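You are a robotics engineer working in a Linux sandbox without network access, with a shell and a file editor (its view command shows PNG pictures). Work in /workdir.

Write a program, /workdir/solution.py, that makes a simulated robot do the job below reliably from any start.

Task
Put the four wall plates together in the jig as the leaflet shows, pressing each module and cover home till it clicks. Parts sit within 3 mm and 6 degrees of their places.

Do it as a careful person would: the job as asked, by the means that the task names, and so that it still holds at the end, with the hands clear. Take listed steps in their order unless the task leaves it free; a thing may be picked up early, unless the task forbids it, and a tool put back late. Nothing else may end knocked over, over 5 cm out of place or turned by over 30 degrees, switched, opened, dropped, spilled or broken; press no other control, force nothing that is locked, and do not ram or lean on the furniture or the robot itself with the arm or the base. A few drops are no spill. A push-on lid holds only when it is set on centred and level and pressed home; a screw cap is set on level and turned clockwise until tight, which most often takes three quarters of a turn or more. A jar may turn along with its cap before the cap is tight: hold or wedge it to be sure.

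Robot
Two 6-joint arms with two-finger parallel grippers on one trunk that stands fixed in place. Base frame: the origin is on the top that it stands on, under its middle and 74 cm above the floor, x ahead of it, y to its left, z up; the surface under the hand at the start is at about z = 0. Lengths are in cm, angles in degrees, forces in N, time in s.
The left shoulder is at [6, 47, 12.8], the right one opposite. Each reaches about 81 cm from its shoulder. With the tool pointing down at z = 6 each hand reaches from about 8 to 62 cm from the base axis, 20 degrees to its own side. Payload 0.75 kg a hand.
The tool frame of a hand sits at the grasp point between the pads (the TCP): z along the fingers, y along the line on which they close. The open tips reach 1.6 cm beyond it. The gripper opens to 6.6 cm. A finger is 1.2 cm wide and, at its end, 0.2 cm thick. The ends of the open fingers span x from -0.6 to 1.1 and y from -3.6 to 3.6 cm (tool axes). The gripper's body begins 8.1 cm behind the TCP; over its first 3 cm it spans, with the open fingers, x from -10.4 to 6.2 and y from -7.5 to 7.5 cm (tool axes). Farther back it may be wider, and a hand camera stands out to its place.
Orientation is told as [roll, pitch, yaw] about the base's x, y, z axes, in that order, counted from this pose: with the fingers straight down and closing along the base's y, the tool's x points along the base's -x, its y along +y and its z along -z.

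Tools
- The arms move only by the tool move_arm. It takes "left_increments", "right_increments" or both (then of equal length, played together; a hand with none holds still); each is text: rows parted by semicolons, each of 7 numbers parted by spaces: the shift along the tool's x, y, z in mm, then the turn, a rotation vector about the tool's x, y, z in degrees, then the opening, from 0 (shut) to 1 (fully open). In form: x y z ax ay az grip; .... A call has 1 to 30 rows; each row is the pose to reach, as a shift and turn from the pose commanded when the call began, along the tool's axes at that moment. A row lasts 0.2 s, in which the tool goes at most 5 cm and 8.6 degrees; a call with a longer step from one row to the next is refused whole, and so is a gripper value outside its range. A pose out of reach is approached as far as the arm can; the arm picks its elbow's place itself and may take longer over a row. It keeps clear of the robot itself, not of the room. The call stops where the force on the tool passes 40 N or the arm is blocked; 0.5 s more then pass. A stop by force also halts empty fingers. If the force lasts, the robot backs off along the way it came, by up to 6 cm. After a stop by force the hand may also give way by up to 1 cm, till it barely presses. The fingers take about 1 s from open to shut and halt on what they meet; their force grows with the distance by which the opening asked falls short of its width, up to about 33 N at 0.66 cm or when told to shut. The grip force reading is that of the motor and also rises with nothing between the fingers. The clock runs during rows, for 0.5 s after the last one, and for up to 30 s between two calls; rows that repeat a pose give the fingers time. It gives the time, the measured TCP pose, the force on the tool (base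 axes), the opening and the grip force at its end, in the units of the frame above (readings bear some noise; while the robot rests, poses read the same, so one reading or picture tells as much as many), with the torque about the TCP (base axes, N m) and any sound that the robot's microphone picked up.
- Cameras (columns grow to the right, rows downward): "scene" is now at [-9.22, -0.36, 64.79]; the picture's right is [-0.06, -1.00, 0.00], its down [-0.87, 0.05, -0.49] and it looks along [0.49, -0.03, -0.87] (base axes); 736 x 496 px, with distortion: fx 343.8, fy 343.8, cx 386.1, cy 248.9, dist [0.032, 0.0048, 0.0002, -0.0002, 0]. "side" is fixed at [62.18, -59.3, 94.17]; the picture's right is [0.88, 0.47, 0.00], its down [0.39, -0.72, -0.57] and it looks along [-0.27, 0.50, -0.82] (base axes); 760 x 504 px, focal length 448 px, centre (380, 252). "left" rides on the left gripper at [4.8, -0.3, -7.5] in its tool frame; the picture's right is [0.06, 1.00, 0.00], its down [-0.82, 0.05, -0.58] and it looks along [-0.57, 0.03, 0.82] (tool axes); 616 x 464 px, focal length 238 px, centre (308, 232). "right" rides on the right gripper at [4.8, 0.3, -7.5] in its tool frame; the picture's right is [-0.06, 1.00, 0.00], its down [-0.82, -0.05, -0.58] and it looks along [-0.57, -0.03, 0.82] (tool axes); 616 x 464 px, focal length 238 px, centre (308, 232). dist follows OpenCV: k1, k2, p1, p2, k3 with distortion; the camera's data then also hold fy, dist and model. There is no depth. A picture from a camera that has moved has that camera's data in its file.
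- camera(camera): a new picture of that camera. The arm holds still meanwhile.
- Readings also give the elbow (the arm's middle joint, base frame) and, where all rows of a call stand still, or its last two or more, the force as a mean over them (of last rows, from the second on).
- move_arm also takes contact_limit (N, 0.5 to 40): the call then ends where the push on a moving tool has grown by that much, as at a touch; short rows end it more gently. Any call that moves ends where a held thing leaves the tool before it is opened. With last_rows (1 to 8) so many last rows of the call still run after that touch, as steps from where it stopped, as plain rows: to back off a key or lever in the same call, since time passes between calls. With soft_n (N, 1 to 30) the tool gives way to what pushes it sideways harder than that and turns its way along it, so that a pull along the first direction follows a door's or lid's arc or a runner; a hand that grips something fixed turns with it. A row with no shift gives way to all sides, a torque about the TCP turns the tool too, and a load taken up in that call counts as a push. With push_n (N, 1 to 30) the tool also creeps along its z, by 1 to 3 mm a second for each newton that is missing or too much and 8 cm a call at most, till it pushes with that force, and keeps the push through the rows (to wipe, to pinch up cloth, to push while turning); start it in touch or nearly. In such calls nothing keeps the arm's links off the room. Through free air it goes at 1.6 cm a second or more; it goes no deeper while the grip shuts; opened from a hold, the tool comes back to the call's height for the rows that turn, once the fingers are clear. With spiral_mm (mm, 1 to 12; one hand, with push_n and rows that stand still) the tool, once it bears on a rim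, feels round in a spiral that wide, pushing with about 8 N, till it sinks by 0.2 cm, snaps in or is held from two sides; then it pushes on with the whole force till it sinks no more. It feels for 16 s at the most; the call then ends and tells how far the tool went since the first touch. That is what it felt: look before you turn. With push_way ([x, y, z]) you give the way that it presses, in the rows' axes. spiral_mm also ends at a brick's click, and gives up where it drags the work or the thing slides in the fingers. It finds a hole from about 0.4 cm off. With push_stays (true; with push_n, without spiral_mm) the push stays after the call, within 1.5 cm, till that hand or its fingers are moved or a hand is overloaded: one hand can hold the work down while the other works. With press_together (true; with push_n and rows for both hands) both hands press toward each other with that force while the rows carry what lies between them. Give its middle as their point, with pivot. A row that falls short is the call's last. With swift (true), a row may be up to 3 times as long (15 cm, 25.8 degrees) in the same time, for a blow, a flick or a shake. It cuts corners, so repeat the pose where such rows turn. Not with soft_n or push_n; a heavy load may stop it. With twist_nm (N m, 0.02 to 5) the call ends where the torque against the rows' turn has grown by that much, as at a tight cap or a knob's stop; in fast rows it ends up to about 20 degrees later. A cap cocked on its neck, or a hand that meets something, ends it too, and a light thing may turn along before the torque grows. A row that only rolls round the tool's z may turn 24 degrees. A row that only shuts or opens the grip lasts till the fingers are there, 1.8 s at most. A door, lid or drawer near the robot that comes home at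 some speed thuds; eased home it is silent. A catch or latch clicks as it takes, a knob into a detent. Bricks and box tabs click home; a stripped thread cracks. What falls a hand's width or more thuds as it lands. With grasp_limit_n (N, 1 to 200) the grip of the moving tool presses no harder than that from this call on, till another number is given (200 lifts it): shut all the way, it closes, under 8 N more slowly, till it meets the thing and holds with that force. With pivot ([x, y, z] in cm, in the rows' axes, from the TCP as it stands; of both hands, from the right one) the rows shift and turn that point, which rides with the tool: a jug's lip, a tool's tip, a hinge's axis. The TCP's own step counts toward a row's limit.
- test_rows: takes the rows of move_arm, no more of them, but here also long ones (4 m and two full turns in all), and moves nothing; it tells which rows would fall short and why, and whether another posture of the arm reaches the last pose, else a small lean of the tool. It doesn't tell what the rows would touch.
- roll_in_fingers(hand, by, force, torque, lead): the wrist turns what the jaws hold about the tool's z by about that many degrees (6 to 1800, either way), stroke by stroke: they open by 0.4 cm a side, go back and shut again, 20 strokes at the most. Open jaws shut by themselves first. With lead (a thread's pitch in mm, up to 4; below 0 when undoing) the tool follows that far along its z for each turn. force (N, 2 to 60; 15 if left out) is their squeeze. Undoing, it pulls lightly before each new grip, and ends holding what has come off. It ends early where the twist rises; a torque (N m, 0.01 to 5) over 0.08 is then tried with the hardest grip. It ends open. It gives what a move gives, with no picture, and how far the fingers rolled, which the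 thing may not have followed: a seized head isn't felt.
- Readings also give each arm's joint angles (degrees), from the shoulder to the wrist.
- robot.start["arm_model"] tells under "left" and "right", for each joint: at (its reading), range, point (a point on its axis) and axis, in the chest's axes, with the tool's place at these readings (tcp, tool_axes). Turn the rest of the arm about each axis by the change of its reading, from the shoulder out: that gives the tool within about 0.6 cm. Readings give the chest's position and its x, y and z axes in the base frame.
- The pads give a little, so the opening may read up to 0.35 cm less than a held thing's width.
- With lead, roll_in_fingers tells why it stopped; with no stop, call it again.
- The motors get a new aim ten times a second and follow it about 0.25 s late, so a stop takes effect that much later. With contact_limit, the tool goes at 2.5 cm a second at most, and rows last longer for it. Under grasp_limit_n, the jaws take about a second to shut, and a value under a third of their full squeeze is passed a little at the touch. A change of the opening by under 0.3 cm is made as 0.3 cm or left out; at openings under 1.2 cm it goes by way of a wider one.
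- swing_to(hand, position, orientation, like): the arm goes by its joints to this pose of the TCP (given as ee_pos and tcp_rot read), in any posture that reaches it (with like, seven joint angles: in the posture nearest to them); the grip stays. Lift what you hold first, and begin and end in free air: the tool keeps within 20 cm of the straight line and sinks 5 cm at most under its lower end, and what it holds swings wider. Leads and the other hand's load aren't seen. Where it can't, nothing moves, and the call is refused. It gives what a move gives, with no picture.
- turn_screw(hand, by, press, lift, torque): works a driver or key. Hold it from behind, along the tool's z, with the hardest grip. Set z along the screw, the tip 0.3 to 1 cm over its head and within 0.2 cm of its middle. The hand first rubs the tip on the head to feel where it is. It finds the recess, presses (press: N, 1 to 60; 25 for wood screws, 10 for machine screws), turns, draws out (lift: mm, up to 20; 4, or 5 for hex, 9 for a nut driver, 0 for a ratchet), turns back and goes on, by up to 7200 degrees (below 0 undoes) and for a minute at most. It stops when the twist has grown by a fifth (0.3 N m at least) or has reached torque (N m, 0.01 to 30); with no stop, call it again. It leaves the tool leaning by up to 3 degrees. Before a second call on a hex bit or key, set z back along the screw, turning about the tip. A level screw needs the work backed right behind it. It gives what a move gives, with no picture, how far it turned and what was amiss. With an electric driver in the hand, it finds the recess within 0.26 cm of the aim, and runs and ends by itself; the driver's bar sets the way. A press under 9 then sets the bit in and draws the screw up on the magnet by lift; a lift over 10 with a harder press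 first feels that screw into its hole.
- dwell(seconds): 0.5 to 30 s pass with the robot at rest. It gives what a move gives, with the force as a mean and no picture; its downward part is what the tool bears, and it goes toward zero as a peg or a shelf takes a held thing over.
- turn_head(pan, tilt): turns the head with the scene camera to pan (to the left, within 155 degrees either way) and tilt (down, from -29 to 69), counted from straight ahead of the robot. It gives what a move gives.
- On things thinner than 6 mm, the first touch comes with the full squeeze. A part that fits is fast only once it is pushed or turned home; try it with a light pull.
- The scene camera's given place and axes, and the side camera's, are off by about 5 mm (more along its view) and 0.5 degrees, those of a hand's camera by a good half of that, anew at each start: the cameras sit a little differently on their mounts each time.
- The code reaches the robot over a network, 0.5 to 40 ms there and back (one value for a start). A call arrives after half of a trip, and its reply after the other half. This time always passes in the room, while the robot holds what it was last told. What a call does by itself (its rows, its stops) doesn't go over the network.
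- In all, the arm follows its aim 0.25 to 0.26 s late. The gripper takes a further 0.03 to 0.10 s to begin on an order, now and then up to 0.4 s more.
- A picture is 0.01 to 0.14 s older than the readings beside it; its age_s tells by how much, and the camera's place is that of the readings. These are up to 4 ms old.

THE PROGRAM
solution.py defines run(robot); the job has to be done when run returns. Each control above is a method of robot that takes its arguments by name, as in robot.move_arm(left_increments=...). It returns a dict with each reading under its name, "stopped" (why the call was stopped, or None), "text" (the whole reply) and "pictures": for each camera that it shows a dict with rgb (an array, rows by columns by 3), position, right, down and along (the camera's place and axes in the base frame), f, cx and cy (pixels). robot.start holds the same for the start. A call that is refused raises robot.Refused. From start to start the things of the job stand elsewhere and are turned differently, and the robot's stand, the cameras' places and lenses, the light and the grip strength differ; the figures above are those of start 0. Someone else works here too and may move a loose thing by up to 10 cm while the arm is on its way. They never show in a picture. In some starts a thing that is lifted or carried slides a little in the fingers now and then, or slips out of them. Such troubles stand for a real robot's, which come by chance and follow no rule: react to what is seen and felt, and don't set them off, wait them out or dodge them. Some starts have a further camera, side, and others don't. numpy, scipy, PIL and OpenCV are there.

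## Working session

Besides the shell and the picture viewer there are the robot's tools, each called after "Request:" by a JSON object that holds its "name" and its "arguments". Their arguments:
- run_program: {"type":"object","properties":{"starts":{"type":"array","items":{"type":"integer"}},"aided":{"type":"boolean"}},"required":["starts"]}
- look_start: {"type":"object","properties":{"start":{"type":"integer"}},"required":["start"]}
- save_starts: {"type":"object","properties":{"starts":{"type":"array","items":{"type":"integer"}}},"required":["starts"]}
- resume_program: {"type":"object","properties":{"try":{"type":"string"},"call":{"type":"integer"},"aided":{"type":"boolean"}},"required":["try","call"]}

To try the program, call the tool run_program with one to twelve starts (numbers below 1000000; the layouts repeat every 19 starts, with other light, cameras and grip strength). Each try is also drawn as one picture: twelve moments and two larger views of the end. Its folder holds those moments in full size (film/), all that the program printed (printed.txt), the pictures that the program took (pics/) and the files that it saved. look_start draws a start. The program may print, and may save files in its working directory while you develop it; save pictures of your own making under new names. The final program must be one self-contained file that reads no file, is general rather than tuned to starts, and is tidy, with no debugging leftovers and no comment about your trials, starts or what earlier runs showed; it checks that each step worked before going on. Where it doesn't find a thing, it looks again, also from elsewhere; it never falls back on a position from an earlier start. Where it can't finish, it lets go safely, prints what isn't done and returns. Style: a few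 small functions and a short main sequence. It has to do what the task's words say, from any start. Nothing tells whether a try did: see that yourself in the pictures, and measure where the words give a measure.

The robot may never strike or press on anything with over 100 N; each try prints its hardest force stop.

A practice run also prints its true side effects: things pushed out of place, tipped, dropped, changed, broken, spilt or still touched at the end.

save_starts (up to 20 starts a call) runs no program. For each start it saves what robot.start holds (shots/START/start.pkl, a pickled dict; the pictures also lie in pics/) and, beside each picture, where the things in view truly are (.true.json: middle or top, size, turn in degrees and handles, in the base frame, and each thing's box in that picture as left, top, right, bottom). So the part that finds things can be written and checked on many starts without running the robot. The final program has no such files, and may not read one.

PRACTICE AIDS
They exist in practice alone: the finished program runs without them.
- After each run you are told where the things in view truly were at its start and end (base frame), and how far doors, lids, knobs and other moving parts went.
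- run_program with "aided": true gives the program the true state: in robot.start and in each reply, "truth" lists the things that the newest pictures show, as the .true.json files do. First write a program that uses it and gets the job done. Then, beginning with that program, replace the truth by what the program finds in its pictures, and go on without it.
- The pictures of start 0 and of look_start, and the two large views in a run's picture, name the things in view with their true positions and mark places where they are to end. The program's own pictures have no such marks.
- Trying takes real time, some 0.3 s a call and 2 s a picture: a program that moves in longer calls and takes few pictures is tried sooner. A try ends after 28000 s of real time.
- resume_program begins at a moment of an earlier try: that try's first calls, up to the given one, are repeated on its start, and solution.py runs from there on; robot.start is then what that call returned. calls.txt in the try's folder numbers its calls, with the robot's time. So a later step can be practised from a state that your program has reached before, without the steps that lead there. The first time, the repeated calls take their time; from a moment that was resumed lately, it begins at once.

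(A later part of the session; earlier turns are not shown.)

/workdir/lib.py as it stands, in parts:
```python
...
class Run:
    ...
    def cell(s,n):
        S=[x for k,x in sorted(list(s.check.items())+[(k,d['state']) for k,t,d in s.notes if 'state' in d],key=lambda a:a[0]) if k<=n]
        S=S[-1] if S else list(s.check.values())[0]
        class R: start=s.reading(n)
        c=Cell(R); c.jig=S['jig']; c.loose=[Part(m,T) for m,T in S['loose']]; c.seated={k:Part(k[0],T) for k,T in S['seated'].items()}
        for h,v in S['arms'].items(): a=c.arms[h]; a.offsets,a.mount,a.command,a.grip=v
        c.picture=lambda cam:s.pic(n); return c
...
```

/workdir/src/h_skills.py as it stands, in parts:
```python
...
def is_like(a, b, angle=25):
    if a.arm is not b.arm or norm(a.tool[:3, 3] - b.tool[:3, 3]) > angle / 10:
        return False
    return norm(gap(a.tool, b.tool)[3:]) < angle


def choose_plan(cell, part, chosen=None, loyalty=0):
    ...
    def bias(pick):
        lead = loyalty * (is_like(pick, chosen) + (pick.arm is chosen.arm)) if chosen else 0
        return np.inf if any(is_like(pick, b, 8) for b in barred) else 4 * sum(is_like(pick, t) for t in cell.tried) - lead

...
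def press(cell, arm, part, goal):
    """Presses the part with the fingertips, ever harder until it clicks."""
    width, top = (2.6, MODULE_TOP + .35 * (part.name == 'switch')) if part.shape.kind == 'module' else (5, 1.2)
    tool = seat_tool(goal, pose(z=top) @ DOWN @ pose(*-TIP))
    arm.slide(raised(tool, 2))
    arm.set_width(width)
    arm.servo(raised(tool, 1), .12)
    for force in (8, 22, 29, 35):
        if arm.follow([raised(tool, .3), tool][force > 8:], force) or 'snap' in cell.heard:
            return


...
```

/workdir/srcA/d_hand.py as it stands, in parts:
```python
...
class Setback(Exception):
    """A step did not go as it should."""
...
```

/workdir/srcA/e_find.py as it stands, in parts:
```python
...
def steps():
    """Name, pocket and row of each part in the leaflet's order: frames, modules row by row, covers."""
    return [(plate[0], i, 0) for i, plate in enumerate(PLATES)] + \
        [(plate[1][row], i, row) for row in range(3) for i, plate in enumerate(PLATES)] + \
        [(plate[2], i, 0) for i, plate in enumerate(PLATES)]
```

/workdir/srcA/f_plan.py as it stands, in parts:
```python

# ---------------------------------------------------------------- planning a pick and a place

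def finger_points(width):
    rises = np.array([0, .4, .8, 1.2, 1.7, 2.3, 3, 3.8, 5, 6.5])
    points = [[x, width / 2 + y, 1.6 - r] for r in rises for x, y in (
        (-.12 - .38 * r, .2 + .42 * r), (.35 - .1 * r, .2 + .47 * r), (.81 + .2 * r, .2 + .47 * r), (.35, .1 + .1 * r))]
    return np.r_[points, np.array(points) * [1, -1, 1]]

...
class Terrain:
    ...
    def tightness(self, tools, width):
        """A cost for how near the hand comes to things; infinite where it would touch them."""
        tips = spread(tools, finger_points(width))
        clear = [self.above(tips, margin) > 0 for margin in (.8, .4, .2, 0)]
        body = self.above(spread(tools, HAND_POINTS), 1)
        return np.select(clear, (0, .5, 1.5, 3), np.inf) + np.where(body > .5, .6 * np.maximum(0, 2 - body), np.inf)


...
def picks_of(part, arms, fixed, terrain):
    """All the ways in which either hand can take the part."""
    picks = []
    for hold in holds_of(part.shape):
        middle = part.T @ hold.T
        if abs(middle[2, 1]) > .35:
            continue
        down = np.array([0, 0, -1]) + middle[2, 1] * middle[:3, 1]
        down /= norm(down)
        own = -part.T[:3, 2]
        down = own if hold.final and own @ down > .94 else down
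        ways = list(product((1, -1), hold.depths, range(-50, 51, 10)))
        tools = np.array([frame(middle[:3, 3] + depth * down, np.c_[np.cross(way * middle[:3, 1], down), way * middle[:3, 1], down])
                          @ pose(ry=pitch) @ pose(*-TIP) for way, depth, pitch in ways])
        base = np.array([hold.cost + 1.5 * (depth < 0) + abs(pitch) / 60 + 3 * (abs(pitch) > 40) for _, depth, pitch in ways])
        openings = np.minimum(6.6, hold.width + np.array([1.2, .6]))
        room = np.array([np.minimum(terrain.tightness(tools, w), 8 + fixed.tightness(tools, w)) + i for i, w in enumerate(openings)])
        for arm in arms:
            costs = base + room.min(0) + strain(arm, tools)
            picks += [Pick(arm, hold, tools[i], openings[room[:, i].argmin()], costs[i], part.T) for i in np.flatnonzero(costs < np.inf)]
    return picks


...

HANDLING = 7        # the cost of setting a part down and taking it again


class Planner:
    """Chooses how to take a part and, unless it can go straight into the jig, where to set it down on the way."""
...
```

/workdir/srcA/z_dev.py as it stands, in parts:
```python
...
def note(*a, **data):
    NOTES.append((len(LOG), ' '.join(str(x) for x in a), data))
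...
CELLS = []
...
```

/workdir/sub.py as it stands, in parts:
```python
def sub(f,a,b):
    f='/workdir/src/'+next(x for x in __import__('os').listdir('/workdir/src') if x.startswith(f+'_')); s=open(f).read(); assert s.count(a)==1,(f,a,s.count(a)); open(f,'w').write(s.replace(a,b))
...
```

```bash
cd /workdir && python3 - <<'E'
from sub import *
sub('f',"8 + fixed.tightness(tools, w)","BRUSHING + fixed.tightness(tools, w)")
sub('f',"HANDLING = 7        # the cost of setting a part down and taking it again\n\n\n","")
sub('f',"# ---------------------------------------------------------------- planning a pick and a place\n\n","""# ---------------------------------------------------------------- planning a pick and a place

HANDLING = 7        # the cost of setting a part down and taking it again
BRUSHING = 18       # the cost of touching a loose neighbour


""")
sub('h',"else 4 * sum(is_like(pick, t)","else 6 * sum(is_like(pick, t)")
sub('h',"(8, 22, 29, 35)","(8, 22, 29, 35, 41)")
open('src/z_dev.py','a').write('''
FAULTS = False
import random
F = {}
_fill2, _press, _picks, _look = fill, press, picks_of, look_at_held
def fill(cell, slot):
    if FAULTS and not F:
        S = steps(); rnd = random.Random(str(cell.robot.start['left_ee_pos']))
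        F.update(nopress={rnd.choice(S[4:16]), rnd.choice(S[16:])}, ends={rnd.choice(S[:4]), rnd.choice(S[16:])}, abort={rnd.choice(S)})
    F['slot'] = slot if F else None
    if not FAULTS: F.clear()
    return _fill2(cell, slot)
def due(k):
    if F and F['slot'] in F[k]: F[k].remove(F['slot']); note('FAULT', k); return True
def press(*a):
    if not due('nopress'): return _press(*a)
def picks_of(part, *a):
    P = _picks(part, *a)
    if F and F['slot'] in F['ends'] and any(p is part for p in CELLS[0].loose): P = [p for p in P if p.hold.width < 3] or P
    return P
def look_at_held(arm, cover=()):
    if F and F['slot'] in F['ends']: due('ends')
    if len(cover) and due('abort'): raise Setback('fault test')
    return _look(arm, cover)
''')
E
./mk.sh "FAULTS = True" && (time python3 /tmp/h3.py cover,frame 011_2119 011_2123 010_1907 011_2110) 2>&1 | tail -14
```

```text
1647 solution.py
143 grade [0.85 1.58 1.75] err [0.09 0.22 0.29 0.4 ] tilt [0.29 0.6  0.78 1.59] time 0.89
   ('010_1907', 804, 'white') [ 1.47 -0.    0.38  0.1  -1.2 ]
   ('010_1907', 181, 'purple') [ 1.8  -0.37 -0.11 -0.08  0.48]
   ('010_1907', 147, 'teal') [ 1.71  0.22 -0.3   0.08  0.36]
   ('010_1907', 145, 'teal') [ 1.73  0.02 -0.31  0.07  0.4 ]
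   ('011_2110', 988, 'blue') [1.72 0.   0.15 0.25 0.46]
   ('011_2119', 749, 'white') [ 1.43 -0.16  0.13  0.14 -0.83]
   ('011_2119', 849, 'blue') [ 1.76  0.25  0.11 -0.03  0.42]
   ('011_2110', 150, 'teal') [ 1.86 -0.01 -0.22 -0.15  0.31]

real	1m13.459s
user	2m20.679s
sys	0m3.374s
```

Request:
{"name": "run_program", "arguments": {"starts": [3041,3042,3043,3046,3047,3049,3051,3052,3053,3055,3057,3058], "aided": true}}

```text
start 3041: the program ran to its end; ended at 1673 s after 1016 calls; force stops 0; side effects: none; picture: runs/012_start3041/film.png
truly, at the start (base frame, cm): grey module frame middle [20.1, 25.5, 1.0], turned -1.0 degrees; orange module frame middle [46.5, 23.5, 1.0], turned -92.0 degrees; teal module frame middle [31.5, 27.1, 1.0], turned -95.0 degrees; purple module frame middle [35.0, 37.4, 1.0], turned -10.0 degrees; white switch module middle [44.7, 8.7, 1.1], turned -147.0 degrees; red bell module middle [43.6, 2.1, 1.1], turned -26.0 degrees; white switch module middle [17.1, 8.2, 1.1], turned -169.0 degrees; white cover plate middle [41.8, -37.2, 1.8], turned -90.0 degrees; yellow dimmer module middle [45.0, -10.1, 1.1], turned -90.0 degrees; black socket module middle [38.6, -27.0, 1.1], turned 33.0 degrees; yellow dimmer module middle [25.5, -28.4, 1.1], turned -124.0 degrees; green cover plate middle [13.9, -26.3, 0.6], turned -94.0 degrees; black socket module middle [43.6, 15.5, 1.1], turned -4.0 degrees; white switch module middle [32.2, 16.2, 1.1], turned -137.0 degrees; black socket module middle [49.7, 41.3, 1.1], turned 17.0 degrees; blue cover plate middle [46.5, -45.7, 1.8], turned -90.0 degrees
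truly, at the end (base frame, cm): grey module frame middle [30.1, 6.2, 2.2], turned 90.0 degrees; orange module frame middle [16.1, 4.0, 1.1], turned 134.0 degrees; teal module frame middle [29.9, -10.8, 2.2], turned -90.0 degrees; purple module frame middle [30.0, -19.2, 2.2], turned 90.0 degrees; white switch module middle [44.7, 8.7, 1.1], turned -147.0 degrees; red bell module middle [30.1, 6.1, 2.8], turned -90.0 degrees; white switch module middle [27.8, 6.2, 2.8], turned 90.0 degrees; white cover plate middle [41.8, -37.2, 1.8], turned -90.0 degrees; yellow dimmer module middle [17.8, 5.6, 2.0], turned 135.0 degrees; black socket module middle [32.2, -10.8, 2.7], turned -90.0 degrees; yellow dimmer module middle [42.4, -8.9, 2.0], turned 45.0 degrees; green cover plate middle [13.9, -26.3, 0.6], turned -94.0 degrees; black socket module middle [16.2, 4.0, 1.6], turned -46.0 degrees; white switch module middle [32.4, 6.1, 2.8], turned 90.0 degrees; black socket module middle [49.7, 41.3, 1.1], turned 17.0 degrees; blue cover plate middle [46.5, -45.7, 1.8], turned -90.0 degrees
16 prints; fingers missed the dimmer.; Giving up: the dimmer could not be fitted.; Not done: dimmer module in pocket 2, socket module in pocket 3, switch module in pocket 4, white cover in pocket 1, green cover in pocket 2, blue cover in pocket 3, pink cover in pocket 4. | seated 13 calls 1016 sim 1673 real 2905 cpu 248

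start 3042: the program ran to its end; ended at 2018 s after 1185 calls; force stops 0; side effects: none; picture: runs/012_start3042/film.png
truly, at the start (base frame, cm): grey module frame middle [27.7, 34.2, 1.0], turned 63.0 degrees; orange module frame middle [44.7, 24.9, 1.0], turned 13.0 degrees; teal module frame middle [21.6, 23.0, 1.0], turned 78.0 degrees; purple module frame middle [47.4, 42.3, 1.0], turned 80.0 degrees; white switch module middle [47.4, -26.3, 1.1], turned -143.0 degrees; red bell module middle [17.0, -22.9, 1.1], turned 50.0 degrees; white switch module middle [16.6, 12.7, 1.1], turned -169.0 degrees; white cover plate middle [46.3, -34.4, 1.8], turned -90.0 degrees; yellow dimmer module middle [36.1, -26.2, 1.1], turned 83.0 degrees; black socket module middle [39.6, -3.9, 1.1], turned -157.0 degrees; yellow dimmer module middle [30.2, -28.4, 1.1], turned -11.0 degrees; green cover plate middle [31.5, -36.5, 1.8], turned -90.0 degrees; black socket module middle [40.6, -12.3, 1.1], turned -38.0 degrees; white switch module middle [41.8, 14.8, 1.1], turned 102.0 degrees; black socket module middle [37.2, 36.2, 1.1], turned 24.0 degrees; blue cover plate middle [42.8, -47.0, 1.8], turned -38.0 degrees
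truly, at the end (base frame, cm): grey module frame middle [30.0, 6.3, 2.2], turned -90.0 degrees; orange module frame middle [19.3, -2.9, 1.6], turned 90.0 degrees; teal module frame middle [30.1, -10.7, 2.2], turned -90.0 degrees; purple module frame middle [30.0, -19.3, 2.2], turned -90.0 degrees; white switch module middle [47.4, -26.3, 1.1], turned -143.0 degrees; red bell module middle [30.0, 6.3, 2.8], turned 90.0 degrees; white switch module middle [27.7, 6.3, 2.8], turned 90.0 degrees; white cover plate middle [46.3, -34.4, 1.8], turned -90.0 degrees; yellow dimmer module middle [16.8, -2.9, 2.2], turned 90.0 degrees; black socket module middle [19.2, -3.0, 2.0], turned -90.0 degrees; yellow dimmer module middle [40.7, -4.0, 2.0], turned -90.0 degrees; green cover plate middle [31.5, -36.5, 1.8], turned -90.0 degrees; black socket module middle [32.4, -10.7, 2.6], turned -90.0 degrees; white switch module middle [32.3, 6.3, 2.8], turned -90.0 degrees; black socket module middle [37.2, 36.2, 1.1], turned 24.0 degrees; blue cover plate middle [42.8, -47.0, 1.8], turned -38.0 degrees
20 prints; or the dimmer is not seen.; Giving up: the dimmer could not be fitted.; Not done: dimmer module in pocket 2, socket module in pocket 3, switch module in pocket 4, white cover in pocket 1, green cover in pocket 2, blue cover in pocket 3, pink cover in pocket 4. | seated 13 calls 1185 sim 2018 real 3401 cpu 304

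start 3043: the program ran to its end; ended at 1223 s after 760 calls; force stops 0; side effects: none; picture: runs/012_start3043/film.png
truly, at the start (base frame, cm): grey module frame middle [23.7, 51.9, 1.0], turned 150.0 degrees; orange module frame middle [41.1, 33.5, 1.0], turned -1.0 degrees; teal module frame middle [14.2, 30.1, 1.0], turned -7.0 degrees; purple module frame middle [47.2, 50.3, 1.0], turned -162.0 degrees; white switch module middle [48.6, 15.2, 1.1], turned -25.0 degrees; red bell module middle [30.4, -31.4, 1.1], turned -128.0 degrees; white switch module middle [47.1, 22.4, 1.1], turned 69.0 degrees; white cover plate middle [46.5, -26.5, 1.8], turned -90.0 degrees; yellow dimmer module middle [43.0, -2.9, 1.1], turned 105.0 degrees; black socket module middle [25.6, 40.0, 1.1], turned 25.0 degrees; yellow dimmer module middle [49.2, 1.8, 1.1], turned 3.0 degrees; green cover plate middle [17.8, -18.3, 0.6], turned 115.0 degrees; black socket module middle [39.2, 51.9, 1.1], turned -118.0 degrees; white switch module middle [32.4, 27.3, 1.1], turned -3.0 degrees; black socket module middle [25.5, 28.7, 1.1], turned 49.0 degrees; blue cover plate middle [39.1, -44.1, 1.2], turned 157.0 degrees
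truly, at the end (base frame, cm): grey module frame middle [30.0, 16.3, 2.2], turned 90.0 degrees; orange module frame middle [28.8, 7.8, 3.0], turned -92.0 degrees; teal module frame middle [40.8, 6.3, 1.6], turned 90.0 degrees; purple module frame middle [29.9, -9.3, 2.2], turned -90.0 degrees; white switch module middle [48.6, 15.2, 1.1], turned -25.0 degrees; red bell module middle [30.4, -31.4, 1.1], turned -128.0 degrees; white switch module middle [47.1, 22.4, 1.1], turned 69.0 degrees; white cover plate middle [46.5, -26.5, 1.8], turned -90.0 degrees; yellow dimmer module middle [31.3, 7.8, 3.5], turned -92.0 degrees; black socket module middle [25.6, 40.0, 1.1], turned 25.0 degrees; yellow dimmer module middle [49.2, 1.8, 1.1], turned 3.0 degrees; green cover plate middle [17.8, -18.3, 0.6], turned 115.0 degrees; black socket module middle [39.2, 51.9, 1.1], turned -118.0 degrees; white switch module middle [32.4, 27.3, 1.1], turned -3.0 degrees; black socket module middle [42.8, -6.6, 1.6], turned 45.0 degrees; blue cover plate middle [39.1, -44.1, 1.2], turned 157.0 degrees
19 prints;  switch module in pocket 3, socket module in pocket 4, switch module in pocket 1, dimmer module in pocket 2, socket module in pocket 3, switch module in pocket 4, white cover in pocket 1, green cover in pocket 2, blue cover in pocket 3, pink cover in pocket 4. | seated 6 calls 760 sim 1223 real 1955 cpu 131

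start 3046: the program ran to its end; ended at 2016 s after 1356 calls; force stops 0; side effects: none; picture: runs/012_start3046/film.png
truly, at the start (base frame, cm): grey module frame middle [14.7, 31.5, 1.0], turned 123.0 degrees; orange module frame middle [42.0, 22.8, 1.0], turned 106.0 degrees; teal module frame middle [30.7, 34.6, 1.0], turned 151.0 degrees; purple module frame middle [46.3, 36.1, 1.0], turned 92.0 degrees; white switch module middle [48.4, -19.4, 1.1], turned -29.0 degrees; red bell module middle [41.9, -20.9, 1.1], turned -112.0 degrees; white switch module middle [23.6, 22.0, 1.1], turned 84.0 degrees; white cover plate middle [43.7, -36.3, 1.6], turned 14.0 degrees; yellow dimmer module middle [32.1, 24.5, 1.1], turned -32.0 degrees; black socket module middle [46.8, -6.5, 1.1], turned 68.0 degrees; yellow dimmer module middle [31.5, -23.7, 1.1], turned 179.0 degrees; green cover plate middle [27.2, -33.3, 1.8], turned -96.0 degrees; black socket module middle [30.5, 48.6, 1.1], turned -33.0 degrees; white switch module middle [42.2, 2.7, 1.1], turned -31.0 degrees; black socket module middle [37.3, 44.1, 1.1], turned -162.0 degrees; blue cover plate middle [45.7, -49.0, 1.2], turned -79.0 degrees
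truly, at the end (base frame, cm): grey module frame middle [30.0, 11.3, 2.2], turned -90.0 degrees; orange module frame middle [30.1, 2.8, 2.2], turned 90.0 degrees; teal module frame middle [30.1, -5.7, 2.2], turned -90.0 degrees; purple module frame middle [30.1, -14.3, 2.2], turned -90.0 degrees; white switch module middle [27.8, -14.3, 2.9], turned 90.0 degrees; red bell module middle [30.0, 11.2, 2.8], turned -90.0 degrees; white switch module middle [27.7, 11.2, 2.8], turned 90.0 degrees; white cover plate middle [30.0, 11.3, 3.1], turned -89.0 degrees; yellow dimmer module middle [32.4, 2.8, 3.1], turned 90.0 degrees; black socket module middle [30.1, 2.7, 2.6], turned 90.0 degrees; yellow dimmer module middle [27.8, 2.8, 3.1], turned 91.0 degrees; green cover plate middle [30.1, 2.8, 3.1], turned 90.0 degrees; black socket module middle [27.8, -5.7, 2.6], turned 90.0 degrees; white switch module middle [30.1, -5.7, 2.8], turned -91.0 degrees; black socket module middle [30.1, -14.3, 2.7], turned 90.0 degrees; blue cover plate middle [30.1, -5.7, 3.1], turned -90.0 degrees
8 prints; g again: no hand can take the socket.; Trying again: the white did not go in.; Trying again: the white did not go in.; Trying again: the white did not go in.; Trying again: the white did not go in.; Trying again: fault test.; All four wall plates are together. | seated 20 calls 1356 sim 2016 real 3415 cpu 256

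start 3047: the program ran to its end; ended at 2638 s after 1661 calls; force stops 1, the hardest at 40 N; side effects: none; picture: runs/012_start3047/film.png
truly, at the start (base frame, cm): grey module frame middle [12.8, 30.5, 1.0], turned 72.0 degrees; orange module frame middle [38.5, 23.5, 1.0], turned -5.0 degrees; teal module frame middle [24.3, 19.2, 1.0], turned 15.0 degrees; purple module frame middle [37.4, 40.9, 1.0], turned -12.0 degrees; white switch module middle [35.2, -28.5, 1.1], turned -84.0 degrees; red bell module middle [49.4, -23.8, 1.1], turned -92.0 degrees; white switch module middle [42.6, 4.1, 1.1], turned 176.0 degrees; white cover plate middle [46.3, -35.9, 1.8], turned -90.0 degrees; yellow dimmer module middle [41.2, -17.3, 2.0], turned -70.0 degrees; black socket module middle [46.7, -10.7, 1.1], turned 148.0 degrees; yellow dimmer module middle [22.2, -31.0, 1.1], turned 88.0 degrees; green cover plate middle [31.5, -36.5, 1.8], turned -90.0 degrees; black socket module middle [47.2, 21.0, 1.1], turned -87.0 degrees; white switch module middle [49.1, -0.7, 1.1], turned 45.0 degrees; black socket module middle [45.3, 12.1, 1.1], turned -59.0 degrees; blue cover plate middle [46.5, -45.0, 1.8], turned -91.0 degrees
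truly, at the end (base frame, cm): grey module frame middle [30.1, 6.3, 2.2], turned 90.0 degrees; orange module frame middle [30.1, -2.2, 2.2], turned -90.0 degrees; teal module frame middle [29.9, -10.7, 2.2], turned -90.0 degrees; purple module frame middle [30.0, -19.3, 2.2], turned -90.0 degrees; white switch module middle [32.3, -19.3, 2.8], turned -90.0 degrees; red bell module middle [30.1, 6.3, 2.8], turned 90.0 degrees; white switch module middle [32.4, 6.3, 2.8], turned -90.0 degrees; white cover plate middle [30.1, 6.3, 3.1], turned 90.0 degrees; yellow dimmer module middle [32.4, -2.2, 3.1], turned 90.0 degrees; black socket module middle [32.2, -10.7, 2.6], turned 90.0 degrees; yellow dimmer module middle [27.8, -2.2, 3.1], turned 90.0 degrees; green cover plate middle [30.1, -2.2, 3.1], turned 90.0 degrees; black socket module middle [27.6, -10.7, 2.6], turned -90.0 degrees; white switch module middle [27.8, 6.3, 2.8], turned -90.0 degrees; black socket module middle [30.1, -2.2, 2.7], turned 90.0 degrees; blue cover plate middle [29.9, -10.7, 3.1], turned 90.0 degrees
15 prints; een is not where it was.; Trying again: the green did not go in.; Trying again: the green did not go in.; Trying again: the green did not go in.; Trying again: the green did not go in.; Trying again: the green did not go in.; All four wall plates are together. | seated 20 calls 1661 sim 2638 real 4557 cpu 466

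start 3049: the program ran to its end; ended at 1773 s after 816 calls; force stops 0; side effects: none; picture: runs/012_start3049/film.png
truly, at the start (base frame, cm): grey module frame middle [29.1, 39.0, 1.0], turned -22.0 degrees; orange module frame middle [39.6, 27.2, 1.0], turned 150.0 degrees; teal module frame middle [24.0, 29.3, 1.0], turned -92.0 degrees; purple module frame middle [39.6, 41.3, 1.0], turned -5.0 degrees; white switch module middle [45.5, -8.1, 1.7], turned -97.0 degrees; red bell module middle [36.5, -4.8, 1.1], turned -178.0 degrees; white switch module middle [29.5, 20.5, 1.1], turned 69.0 degrees; white cover plate middle [40.7, -29.1, 1.8], turned -85.0 degrees; yellow dimmer module middle [36.8, -20.5, 1.1], turned 75.0 degrees; black socket module middle [40.7, 16.9, 1.1], turned 174.0 degrees; yellow dimmer module middle [35.6, -11.7, 2.0], turned -102.0 degrees; green cover plate middle [9.7, -31.0, 0.6], turned -95.0 degrees; black socket module middle [12.1, 23.8, 1.1], turned 66.0 degrees; white switch module middle [36.9, 1.0, 1.7], turned -107.0 degrees; black socket module middle [36.6, 7.9, 1.1], turned 178.0 degrees; blue cover plate middle [38.4, -46.4, 1.2], turned -171.0 degrees
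truly, at the end (base frame, cm): grey module frame middle [25.0, 11.3, 2.2], turned 89.0 degrees; orange module frame middle [25.1, 2.7, 2.2], turned 90.0 degrees; teal module frame middle [25.1, -5.7, 2.2], turned -90.0 degrees; purple module frame middle [24.9, -14.2, 2.2], turned -90.0 degrees; white switch module middle [45.5, -8.1, 1.7], turned -97.0 degrees; red bell module middle [25.0, 11.2, 2.8], turned 90.0 degrees; white switch module middle [27.3, 11.2, 2.8], turned 89.0 degrees; white cover plate middle [40.7, -29.1, 1.8], turned -85.0 degrees; yellow dimmer module middle [22.8, 2.7, 3.1], turned -90.0 degrees; black socket module middle [25.1, 2.8, 2.6], turned 90.0 degrees; yellow dimmer module middle [27.4, 2.7, 3.1], turned 90.0 degrees; green cover plate middle [9.7, -31.0, 0.6], turned -95.0 degrees; black socket module middle [22.8, -5.7, 2.6], turned -90.0 degrees; white switch module middle [25.1, -5.7, 2.8], turned 90.0 degrees; black socket module middle [27.4, -5.7, 2.6], turned -90.0 degrees; blue cover plate middle [38.4, -46.4, 1.2], turned -171.0 degrees
17 prints; : the switch is not where it was.; Trying again: the switch is not where it was.; Giving up: the switch could not be fitted.; Not done: switch module in pocket 4, white cover in pocket 1, green cover in pocket 2, blue cover in pocket 3, pink cover in pocket 4. | seated 15 calls 816 sim 1773 real 3551 cpu 907

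start 3051: the program ran to its end; ended at 1605 s after 1055 calls; force stops 0; side effects: none; picture: runs/012_start3051/film.png
truly, at the start (base frame, cm): grey module frame middle [37.2, 45.1, 1.0], turned 139.0 degrees; orange module frame middle [46.3, 23.1, 1.0], turned -97.0 degrees; teal module frame middle [24.4, 24.5, 1.0], turned -16.0 degrees; purple module frame middle [44.7, 32.7, 1.0], turned -84.0 degrees; white switch module middle [24.1, -27.9, 1.1], turned 59.0 degrees; red bell module middle [32.3, -27.8, 1.1], turned 28.0 degrees; white switch module middle [49.9, -20.6, 1.1], turned -92.0 degrees; white cover plate middle [46.6, -35.3, 1.8], turned -94.0 degrees; yellow dimmer module middle [46.7, -10.8, 1.1], turned -131.0 degrees; black socket module middle [35.3, 16.1, 1.1], turned -64.0 degrees; yellow dimmer module middle [43.1, -27.1, 1.1], turned -122.0 degrees; green cover plate middle [31.5, -36.5, 1.8], turned -90.0 degrees; black socket module middle [45.7, 13.8, 1.1], turned 105.0 degrees; white switch module middle [37.2, 23.7, 1.1], turned 82.0 degrees; black socket module middle [50.8, 44.5, 1.1], turned 18.0 degrees; blue cover plate middle [39.4, -50.3, 1.8], turned -138.0 degrees
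truly, at the end (base frame, cm): grey module frame middle [29.9, 6.3, 2.2], turned 90.0 degrees; orange module frame middle [30.1, -2.2, 2.2], turned 90.0 degrees; teal module frame middle [30.0, -10.7, 2.2], turned 90.0 degrees; purple module frame middle [30.1, -19.2, 2.2], turned -90.0 degrees; white switch module middle [32.4, -19.2, 2.8], turned 90.0 degrees; red bell module middle [29.9, 6.3, 2.8], turned 90.0 degrees; white switch module middle [30.0, -10.7, 2.8], turned -90.0 degrees; white cover plate middle [29.9, 6.3, 3.1], turned 90.0 degrees; yellow dimmer module middle [32.4, -2.3, 3.1], turned -90.0 degrees; black socket module middle [30.1, -2.2, 2.6], turned -91.0 degrees; yellow dimmer module middle [27.8, -2.2, 3.1], turned -90.0 degrees; green cover plate middle [30.1, -2.2, 3.1], turned 89.0 degrees; black socket module middle [30.1, -19.2, 2.7], turned 90.0 degrees; white switch module middle [27.6, 6.3, 2.8], turned 90.0 degrees; black socket module middle [27.7, -10.6, 2.6], turned -90.0 degrees; blue cover plate middle [30.0, -10.7, 3.1], turned -90.0 degrees
2 prints; Trying again: fault test.; All four wall plates are together. | seated 20 calls 1055 sim 1604 real 2622 cpu 170

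start 3052: the program ran to its end; ended at 1942 s after 1279 calls; force stops 15, the hardest at 46 N; side effects: none; picture: runs/012_start3052/film.png
truly, at the start (base frame, cm): grey module frame middle [30.0, 34.7, 1.0], turned 108.0 degrees; orange module frame middle [43.1, 30.8, 1.0], turned -89.0 degrees; teal module frame middle [10.0, 13.4, 1.0], turned -125.0 degrees; purple module frame middle [37.9, 49.8, 1.0], turned 79.0 degrees; white switch module middle [45.6, 23.4, 1.1], turned -153.0 degrees; red bell module middle [21.7, -17.1, 1.1], turned 68.0 degrees; white switch module middle [49.8, -5.1, 1.1], turned 77.0 degrees; white cover plate middle [46.8, -28.3, 1.8], turned -90.0 degrees; yellow dimmer module middle [39.8, 5.9, 1.1], turned 5.0 degrees; black socket module middle [48.7, 17.0, 1.1], turned 16.0 degrees; yellow dimmer module middle [42.4, -6.0, 1.1], turned -171.0 degrees; green cover plate middle [23.8, -26.1, 1.4], turned -93.0 degrees; black socket module middle [29.7, 25.8, 1.1], turned -66.0 degrees; white switch module middle [42.1, 39.0, 1.1], turned -55.0 degrees; black socket module middle [41.2, 15.7, 1.1], turned -33.0 degrees; blue cover plate middle [40.4, -45.2, 1.2], turned -9.0 degrees
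truly, at the end (base frame, cm): grey module frame middle [30.1, 16.2, 2.2], turned -90.0 degrees; orange module frame middle [30.0, 7.8, 2.2], turned 90.0 degrees; teal module frame middle [30.1, -0.7, 2.2], turned -90.0 degrees; purple module frame middle [30.5, -9.2, 2.9], turned -90.0 degrees; white switch module middle [32.3, 16.2, 2.9], turned 90.0 degrees; red bell module middle [30.0, 16.2, 2.8], turned 90.0 degrees; white switch module middle [49.8, -5.1, 1.1], turned 77.0 degrees; white cover plate middle [46.8, -28.3, 1.8], turned -90.0 degrees; yellow dimmer module middle [32.3, 7.7, 3.1], turned 90.0 degrees; black socket module middle [17.8, -11.7, 1.6], turned 178.0 degrees; yellow dimmer module middle [42.4, -6.0, 1.1], turned -171.0 degrees; green cover plate middle [23.8, -26.1, 1.4], turned -93.0 degrees; black socket module middle [30.0, 7.7, 2.6], turned -90.0 degrees; white switch module middle [42.1, 39.0, 1.1], turned -55.0 degrees; black socket module middle [32.4, -0.7, 2.6], turned 90.0 degrees; blue cover plate middle [40.4, -45.2, 1.2], turned -9.0 degrees
12 prints; d not be fitted.; Not done: socket module in pocket 4, switch module in pocket 1, dimmer module in pocket 2, socket module in pocket 3, switch module in pocket 4, white cover in pocket 1, green cover in pocket 2, blue cover in pocket 3, pink cover in pocket 4. | seated 11 calls 1279 sim 1942 real 3678 cpu 286

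start 3053: the program ran to its end; ended at 1585 s after 982 calls; force stops 0; side effects: none; picture: runs/012_start3053/film.png
truly, at the start (base frame, cm): grey module frame middle [20.5, 40.0, 1.0], turned 142.0 degrees; orange module frame middle [46.8, 33.4, 1.0], turned -9.0 degrees; teal module frame middle [26.9, 25.7, 1.0], turned -92.0 degrees; purple module frame middle [32.5, 48.0, 1.0], turned 82.0 degrees; white switch module middle [24.5, -17.7, 1.1], turned 100.0 degrees; red bell module middle [40.4, -9.1, 1.1], turned 83.0 degrees; white switch module middle [49.1, 22.6, 1.1], turned -100.0 degrees; white cover plate middle [34.5, -47.1, 0.6], turned 55.0 degrees; yellow dimmer module middle [47.6, -12.5, 1.1], turned -178.0 degrees; black socket module middle [40.3, 6.9, 1.6], turned -99.0 degrees; yellow dimmer module middle [41.3, 18.5, 1.1], turned 100.0 degrees; green cover plate middle [15.0, -21.4, 0.6], turned -78.0 degrees; black socket module middle [48.8, 15.8, 1.1], turned 141.0 degrees; white switch module middle [46.8, 6.7, 1.1], turned -88.0 degrees; black socket module middle [35.6, 27.4, 1.1], turned -85.0 degrees; blue cover plate middle [46.5, -35.7, 1.8], turned -90.0 degrees
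truly, at the end (base frame, cm): grey module frame middle [30.0, 16.2, 2.2], turned 90.0 degrees; orange module frame middle [30.1, 7.7, 2.2], turned 90.0 degrees; teal module frame middle [30.1, -0.7, 2.2], turned -90.0 degrees; purple module frame middle [29.9, -9.3, 2.2], turned 90.0 degrees; white switch module middle [27.6, -9.3, 2.8], turned -90.0 degrees; red bell module middle [30.0, 16.1, 2.8], turned -90.0 degrees; white switch module middle [27.7, 16.2, 2.8], turned 90.0 degrees; white cover plate middle [30.0, 16.2, 3.1], turned 90.0 degrees; yellow dimmer module middle [27.8, 7.7, 3.1], turned -90.0 degrees; black socket module middle [32.4, -0.7, 2.6], turned -90.0 degrees; yellow dimmer module middle [32.4, 7.7, 3.1], turned -90.0 degrees; green cover plate middle [30.1, 7.7, 3.1], turned 90.0 degrees; black socket module middle [30.1, 7.7, 2.7], turned 90.0 degrees; white switch module middle [32.3, 16.1, 2.8], turned 90.0 degrees; black socket module middle [27.8, -0.7, 2.6], turned -89.0 degrees; blue cover plate middle [30.1, -0.7, 3.1], turned 90.0 degrees
3 prints; Trying again: the orange is not where it was.; Trying again: fault test.; All four wall plates are together. | seated 20 calls 982 sim 1585 real 2746 cpu 237

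start 3055: the program ran to its end; ended at 2547 s after 1527 calls; force stops 1, the hardest at 40 N; side effects: none; picture: runs/012_start3055/film.png
truly, at the start (base frame, cm): grey module frame middle [27.6, 46.5, 1.0], turned 29.0 degrees; orange module frame middle [42.3, 16.1, 1.0], turned 4.0 degrees; teal module frame middle [15.6, 27.3, 1.0], turned 99.0 degrees; purple module frame middle [39.9, 46.7, 1.0], turned 36.0 degrees; white switch module middle [32.5, -26.8, 1.1], turned -55.0 degrees; red bell module middle [50.1, -20.4, 1.1], turned 84.0 degrees; white switch module middle [48.2, 28.3, 1.1], turned 67.0 degrees; white cover plate middle [46.7, -28.2, 1.8], turned -92.0 degrees; yellow dimmer module middle [45.2, -6.3, 1.1], turned -154.0 degrees; black socket module middle [40.2, 29.6, 1.1], turned 76.0 degrees; yellow dimmer module middle [40.9, 3.6, 1.1], turned -20.0 degrees; green cover plate middle [16.0, -22.4, 0.6], turned -2.0 degrees; black socket module middle [12.4, 5.7, 1.1], turned 142.0 degrees; white switch module middle [21.6, 35.8, 1.1], turned -51.0 degrees; black socket module middle [50.0, 8.8, 1.1], turned 5.0 degrees; blue cover plate middle [45.2, -40.7, 1.8], turned -99.0 degrees
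truly, at the end (base frame, cm): grey module frame middle [29.9, 11.2, 2.2], turned -90.0 degrees; orange module frame middle [30.0, 2.7, 2.2], turned -90.0 degrees; teal module frame middle [30.0, -5.8, 2.2], turned 90.0 degrees; purple module frame middle [30.0, -14.2, 2.2], turned -90.0 degrees; white switch module middle [32.3, -14.2, 2.8], turned 90.0 degrees; red bell module middle [29.9, 11.2, 2.8], turned -90.0 degrees; white switch module middle [48.2, 28.3, 1.1], turned 67.0 degrees; white cover plate middle [46.7, -28.2, 1.8], turned -92.0 degrees; yellow dimmer module middle [28.4, 23.3, 1.1], turned 76.0 degrees; black socket module middle [40.2, 29.6, 1.1], turned 76.0 degrees; yellow dimmer module middle [27.7, 2.7, 3.1], turned 90.0 degrees; green cover plate middle [16.0, -22.4, 0.6], turned -2.0 degrees; black socket module middle [30.0, 2.7, 2.6], turned -90.0 degrees; white switch module middle [27.6, 11.1, 2.8], turned 90.0 degrees; black socket module middle [32.3, -5.8, 2.6], turned 91.0 degrees; blue cover plate middle [45.2, -40.7, 1.8], turned -99.0 degrees
12 prints;  the dimmer did not go in.; Giving up: the dimmer could not be fitted.; Not done: dimmer module in pocket 2, socket module in pocket 3, switch module in pocket 4, white cover in pocket 1, green cover in pocket 2, blue cover in pocket 3, pink cover in pocket 4. | seated 13 calls 1527 sim 2547 real 4462 cpu 399

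start 3057: the program ran to its end; ended at 2847 s after 1840 calls; force stops 2, the hardest at 40 N; side effects: none; picture: runs/012_start3057/film.png
truly, at the start (base frame, cm): grey module frame middle [33.1, 40.7, 1.0], turned -70.0 degrees; orange module frame middle [49.9, 45.7, 1.0], turned 87.0 degrees; teal module frame middle [23.1, 25.1, 1.0], turned -120.0 degrees; purple module frame middle [38.4, 28.2, 1.0], turned -23.0 degrees; white switch module middle [41.9, -6.5, 1.1], turned -85.0 degrees; red bell module middle [46.9, -15.3, 1.1], turned -112.0 degrees; white switch module middle [41.0, 0.1, 1.1], turned -155.0 degrees; white cover plate middle [46.9, -34.9, 1.8], turned -90.0 degrees; yellow dimmer module middle [21.4, -26.6, 1.1], turned 103.0 degrees; black socket module middle [49.0, -1.2, 1.1], turned -6.0 degrees; yellow dimmer module middle [14.8, -32.3, 1.1], turned 178.0 degrees; green cover plate middle [35.6, -32.7, 1.2], turned -14.0 degrees; black socket module middle [49.7, 20.4, 1.1], turned 62.0 degrees; white switch module middle [14.7, 3.8, 1.1], turned -141.0 degrees; black socket module middle [35.2, 16.4, 1.1], turned -90.0 degrees; blue cover plate middle [43.2, -59.9, 0.6], turned 155.0 degrees
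truly, at the end (base frame, cm): grey module frame middle [30.0, 6.3, 2.2], turned -90.0 degrees; orange module frame middle [30.1, -2.2, 2.2], turned 90.0 degrees; teal module frame middle [30.1, -10.7, 2.2], turned 90.0 degrees; purple module frame middle [30.0, -19.2, 2.2], turned -91.0 degrees; white switch module middle [32.3, -19.2, 2.8], turned 89.0 degrees; red bell module middle [30.0, 6.3, 2.8], turned -90.0 degrees; white switch module middle [32.3, 6.3, 2.8], turned 90.0 degrees; white cover plate middle [30.0, 6.3, 3.1], turned 90.0 degrees; yellow dimmer module middle [32.4, -2.2, 3.2], turned -91.0 degrees; black socket module middle [30.1, -2.2, 2.7], turned -90.0 degrees; yellow dimmer module middle [27.8, -2.3, 3.1], turned -90.0 degrees; green cover plate middle [30.1, -2.2, 3.1], turned 90.0 degrees; black socket module middle [27.8, -10.7, 2.7], turned 90.0 degrees; white switch module middle [30.1, -10.7, 2.8], turned -90.0 degrees; black socket module middle [30.0, -19.2, 2.6], turned 90.0 degrees; blue cover plate middle [30.1, -10.7, 3.1], turned 89.0 degrees
14 prints; the green did not go in.; Trying again: the green did not go in.; Trying again: the green did not go in.; Trying again: the green did not go in.; Trying again: the green did not go in.; Trying again: the green did not go in.; All four wall plates are together. | seated 20 calls 1840 sim 2847 real 4932 cpu 437

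start 3058: the program ran to its end; ended at 1697 s after 1088 calls; force stops 0; side effects: none; picture: runs/012_start3058/film.png
truly, at the start (base frame, cm): grey module frame middle [28.6, 36.7, 1.0], turned -125.0 degrees; orange module frame middle [42.1, 16.4, 1.0], turned -26.0 degrees; teal module frame middle [12.1, 15.8, 1.0], turned 146.0 degrees; purple module frame middle [43.0, 42.3, 1.0], turned 46.0 degrees; white switch module middle [47.0, -10.4, 1.7], turned -90.0 degrees; red bell module middle [49.3, -24.4, 1.1], turned 91.0 degrees; white switch module middle [39.8, 5.5, 1.7], turned -91.0 degrees; white cover plate middle [46.0, -33.2, 1.8], turned 109.0 degrees; yellow dimmer module middle [40.8, -5.8, 1.1], turned -40.0 degrees; black socket module middle [12.2, -14.3, 1.1], turned 165.0 degrees; yellow dimmer module middle [41.5, -13.2, 1.1], turned 150.0 degrees; green cover plate middle [27.1, -35.7, 1.8], turned 62.0 degrees; black socket module middle [33.0, 26.5, 1.1], turned 4.0 degrees; white switch module middle [48.1, 5.4, 1.7], turned -88.0 degrees; black socket module middle [41.9, 32.5, 1.1], turned 173.0 degrees; blue cover plate middle [40.6, -57.9, 0.6], turned -27.0 degrees
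truly, at the end (base frame, cm): grey module frame middle [30.1, 6.2, 2.2], turned -90.0 degrees; orange module frame middle [30.1, -2.2, 2.2], turned 90.0 degrees; teal module frame middle [29.9, -10.7, 2.2], turned 90.0 degrees; purple module frame middle [30.1, -19.3, 2.2], turned 90.0 degrees; white switch module middle [32.4, -19.2, 2.8], turned 90.0 degrees; red bell module middle [30.1, 6.2, 2.8], turned -90.0 degrees; white switch module middle [32.4, 6.1, 2.8], turned -90.0 degrees; white cover plate middle [30.1, 6.2, 3.1], turned -90.0 degrees; yellow dimmer module middle [32.4, -2.2, 3.1], turned -90.0 degrees; black socket module middle [30.1, -2.2, 2.6], turned -90.0 degrees; yellow dimmer module middle [27.8, -2.2, 3.1], turned -90.0 degrees; green cover plate middle [30.1, -2.2, 3.1], turned 90.0 degrees; black socket module middle [30.1, -19.3, 2.7], turned 91.0 degrees; white switch module middle [27.8, 6.1, 2.8], turned -90.0 degrees; black socket module middle [27.6, -10.6, 2.7], turned 90.0 degrees; blue cover plate middle [29.9, -10.7, 3.1], turned 90.0 degrees
2 prints; Trying again: fault test.; All four wall plates are together. | seated 20 calls 1088 sim 1697 real 2777 cpu 196
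```

```bash
cd /workdir && cp -r src src_012 && for r in runs/012_*; do echo "== $r"; grep "PRINT Trying\|STOPPED\|REFUSED\|ERROR\|FAULT" $r/notes.txt | sed 's/PRINT Trying again: //; s/STOPPED move_arm stopped in/STOP/' | cut -c1-60 | tr '\n' '|' | cut -c1-900; echo; done
```

```text
== runs/012_start3041
52 FAULT ends|111 the teal is not where it was.|465 FAULT abort|465 fault test.|498 FAULT nopress|740 the dimmer is not seen in the fingers.|802 the place for the dimmer is not seen.|831 the place for the dimmer is not seen.|851 the place for the dimmer is not seen.|870 the place for the dimmer is not seen.|894 the place for the dimmer is not seen.|914 the place for the dimmer is not seen.|933 the place for the dimmer is not seen.|954 the place for the dimmer is not seen.|975 the place for the dimmer is not seen.|995 the place for the dimmer is not seen.|1012 the fingers missed the dimmer.|

== runs/012_start3042
48 FAULT ends|292 FAULT nopress|311 the place for the dimmer is not seen.|569 FAULT abort|569 fault test.|592 the fingers did not get round the socket.|606 the fingers did not get round the socket.|622 the place for the socket is not seen.|853 the dimmer did not go in.|923 the dimmer did not go in.|957 the place for the dimmer is not seen.|980 the place for the dimmer is not seen.|1002 the place for the dimmer is not seen.|1023 the place for the dimmer is not seen.|1042 the place for the dimmer is not seen.|1064 the place for the dimmer is not seen.|1089 the place for the dimmer is not seen.|1111 the place for the dimmer is not seen.|1135 the place for the dimmer is not seen.|1154 the place for the dimmer is not seen.|1176 the place for the dimmer is not seen.|

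== runs/012_start3043
99 FAULT ends|274 FAULT nopress|291 the place for the dimmer is not seen.|311 the place for the dimmer is not seen.|344 the place for the dimmer is not seen.|365 the place for the dimmer is not seen.|387 the place for the dimmer is not seen.|474 FAULT abort|474 fault test.|515 the place for the socket is not seen.|542 the place for the socket is not seen.|563 the place for the socket is not seen.|586 the place for the socket is not seen.|609 the place for the socket is not seen.|631 the place for the socket is not seen.|654 the place for the socket is not seen.|681 the place for the socket is not seen.|706 the place for the socket is not seen.|728 the place for the socket is not seen.|751 the place for the socket is not seen.|

== runs/012_start3046
158 FAULT ends|170 the purple is not where it was.|329 no hand can take the socket.|698 FAULT nopress|935 the white did not go in.|996 the white did not go in.|1054 the white did not go in.|1120 the white did not go in.|1170 FAULT nopress|1266 FAULT abort|1266 fault test.|1312 FAULT ends|

== runs/012_start3047
85 FAULT ends|450 FAULT nopress|723 the place for the dimmer is not seen.|748 the fingers missed the dimmer.|761 the fingers missed the dimmer.|781 something is in the way of the dimmer.|804 something is in the way of the dimmer.|848 STOP row 2 (left hand): the force on the tool passed its|996 FAULT abort|996 fault test.|1055 FAULT ends|1117 the green did not go in.|1179 the green did not go in.|1192 the green is not where it was.|1248 the green did not go in.|1311 the green did not go in.|1377 the green did not go in.|1435 the green did not go in.|1498 the green did not go in.|1569 FAULT nopress|

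== runs/012_start3049
121 the fingers missed the purple.|133 FAULT ends|664 the switch is not where it was.|673 the switch is not where it was.|682 the switch is not where it was.|691 the switch is not where it was.|712 no switch is in sight.|721 the switch is not where it was.|730 the switch is not where it was.|746 the fingers missed the switch.|755 the switch is not where it was.|764 the switch is not where it was.|785 no switch is in sight.|794 the switch is not where it was.|803 the switch is not where it was.|812 the switch is not where it was.|

== runs/012_start3051
49 FAULT ends|213 FAULT nopress|618 FAULT abort|618 fault test.|932 FAULT nopress|1013 FAULT ends|

== runs/012_start3052
56 FAULT ends|582 FAULT nopress|614 STOP row 2 (right hand): the force on the tool passed it|622 no hand can take the socket.|685 STOP row 11 (right hand): the force on the tool passed i|715 the socket did not go in.|763 STOP row 10 (right hand): the force on the tool passed i|770 STOP row 12 (right hand): the force on the tool passed i|786 the socket did not go in.|830 STOP row 10 (right hand): the force on the tool passed i|853 the socket did not go in.|899 STOP row 11 (right hand): the force on the tool passed i|929 the socket did not go in.|972 STOP row 11 (right hand): the force on the tool passed i|995 the socket did not go in.|1037 STOP row 11 (right hand): the force on the tool passed |1060 the socket did not go in.|1113 STOP row 11 (right hand): the force on the tool passed |1127 STOP row 12 (right hand): the force on the tool passed |1136 the socket did not go in.|1179 STOP row

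== runs/012_start3053
79 the orange is not where it was.|91 FAULT ends|567 FAULT nopress|675 FAULT abort|675 fault test.|817 FAULT ends|948 FAULT nopress|

== runs/012_start3055
87 FAULT ends|376 FAULT nopress|437 the socket did not go in.|649 FAULT abort|649 fault test.|684 the place for the socket is not seen.|978 the dimmer did not go in.|1068 the dimmer did not go in.|1162 the dimmer did not go in.|1252 the dimmer did not go in.|1338 the dimmer did not go in.|1340 STOP row 18 (left hand): the force on the tool passed i|1426 the dimmer did not go in.|1515 the dimmer did not go in.|

== runs/012_start3057
129 FAULT ends|241 FAULT nopress|691 FAULT abort|691 fault test.|708 the fingers did not get round the dimmer.|721 the fingers missed the dimmer.|777 STOP row 2 (right hand): the force on the tool passed it|818 STOP row 2 (right hand): the force on the tool passed it|1058 the green did not go in.|1129 the green did not go in.|1192 the green did not go in.|1261 the green did not go in.|1320 the green did not go in.|1392 the green did not go in.|1456 the green did not go in.|1519 the green did not go in.|1590 the green did not go in.|1664 the green did not go in.|1747 FAULT nopress|1797 FAULT ends|

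== runs/012_start3058
58 FAULT ends|229 FAULT nopress|828 FAULT abort|828 fault test.|927 FAULT nopress|1009 FAULT ends|
```

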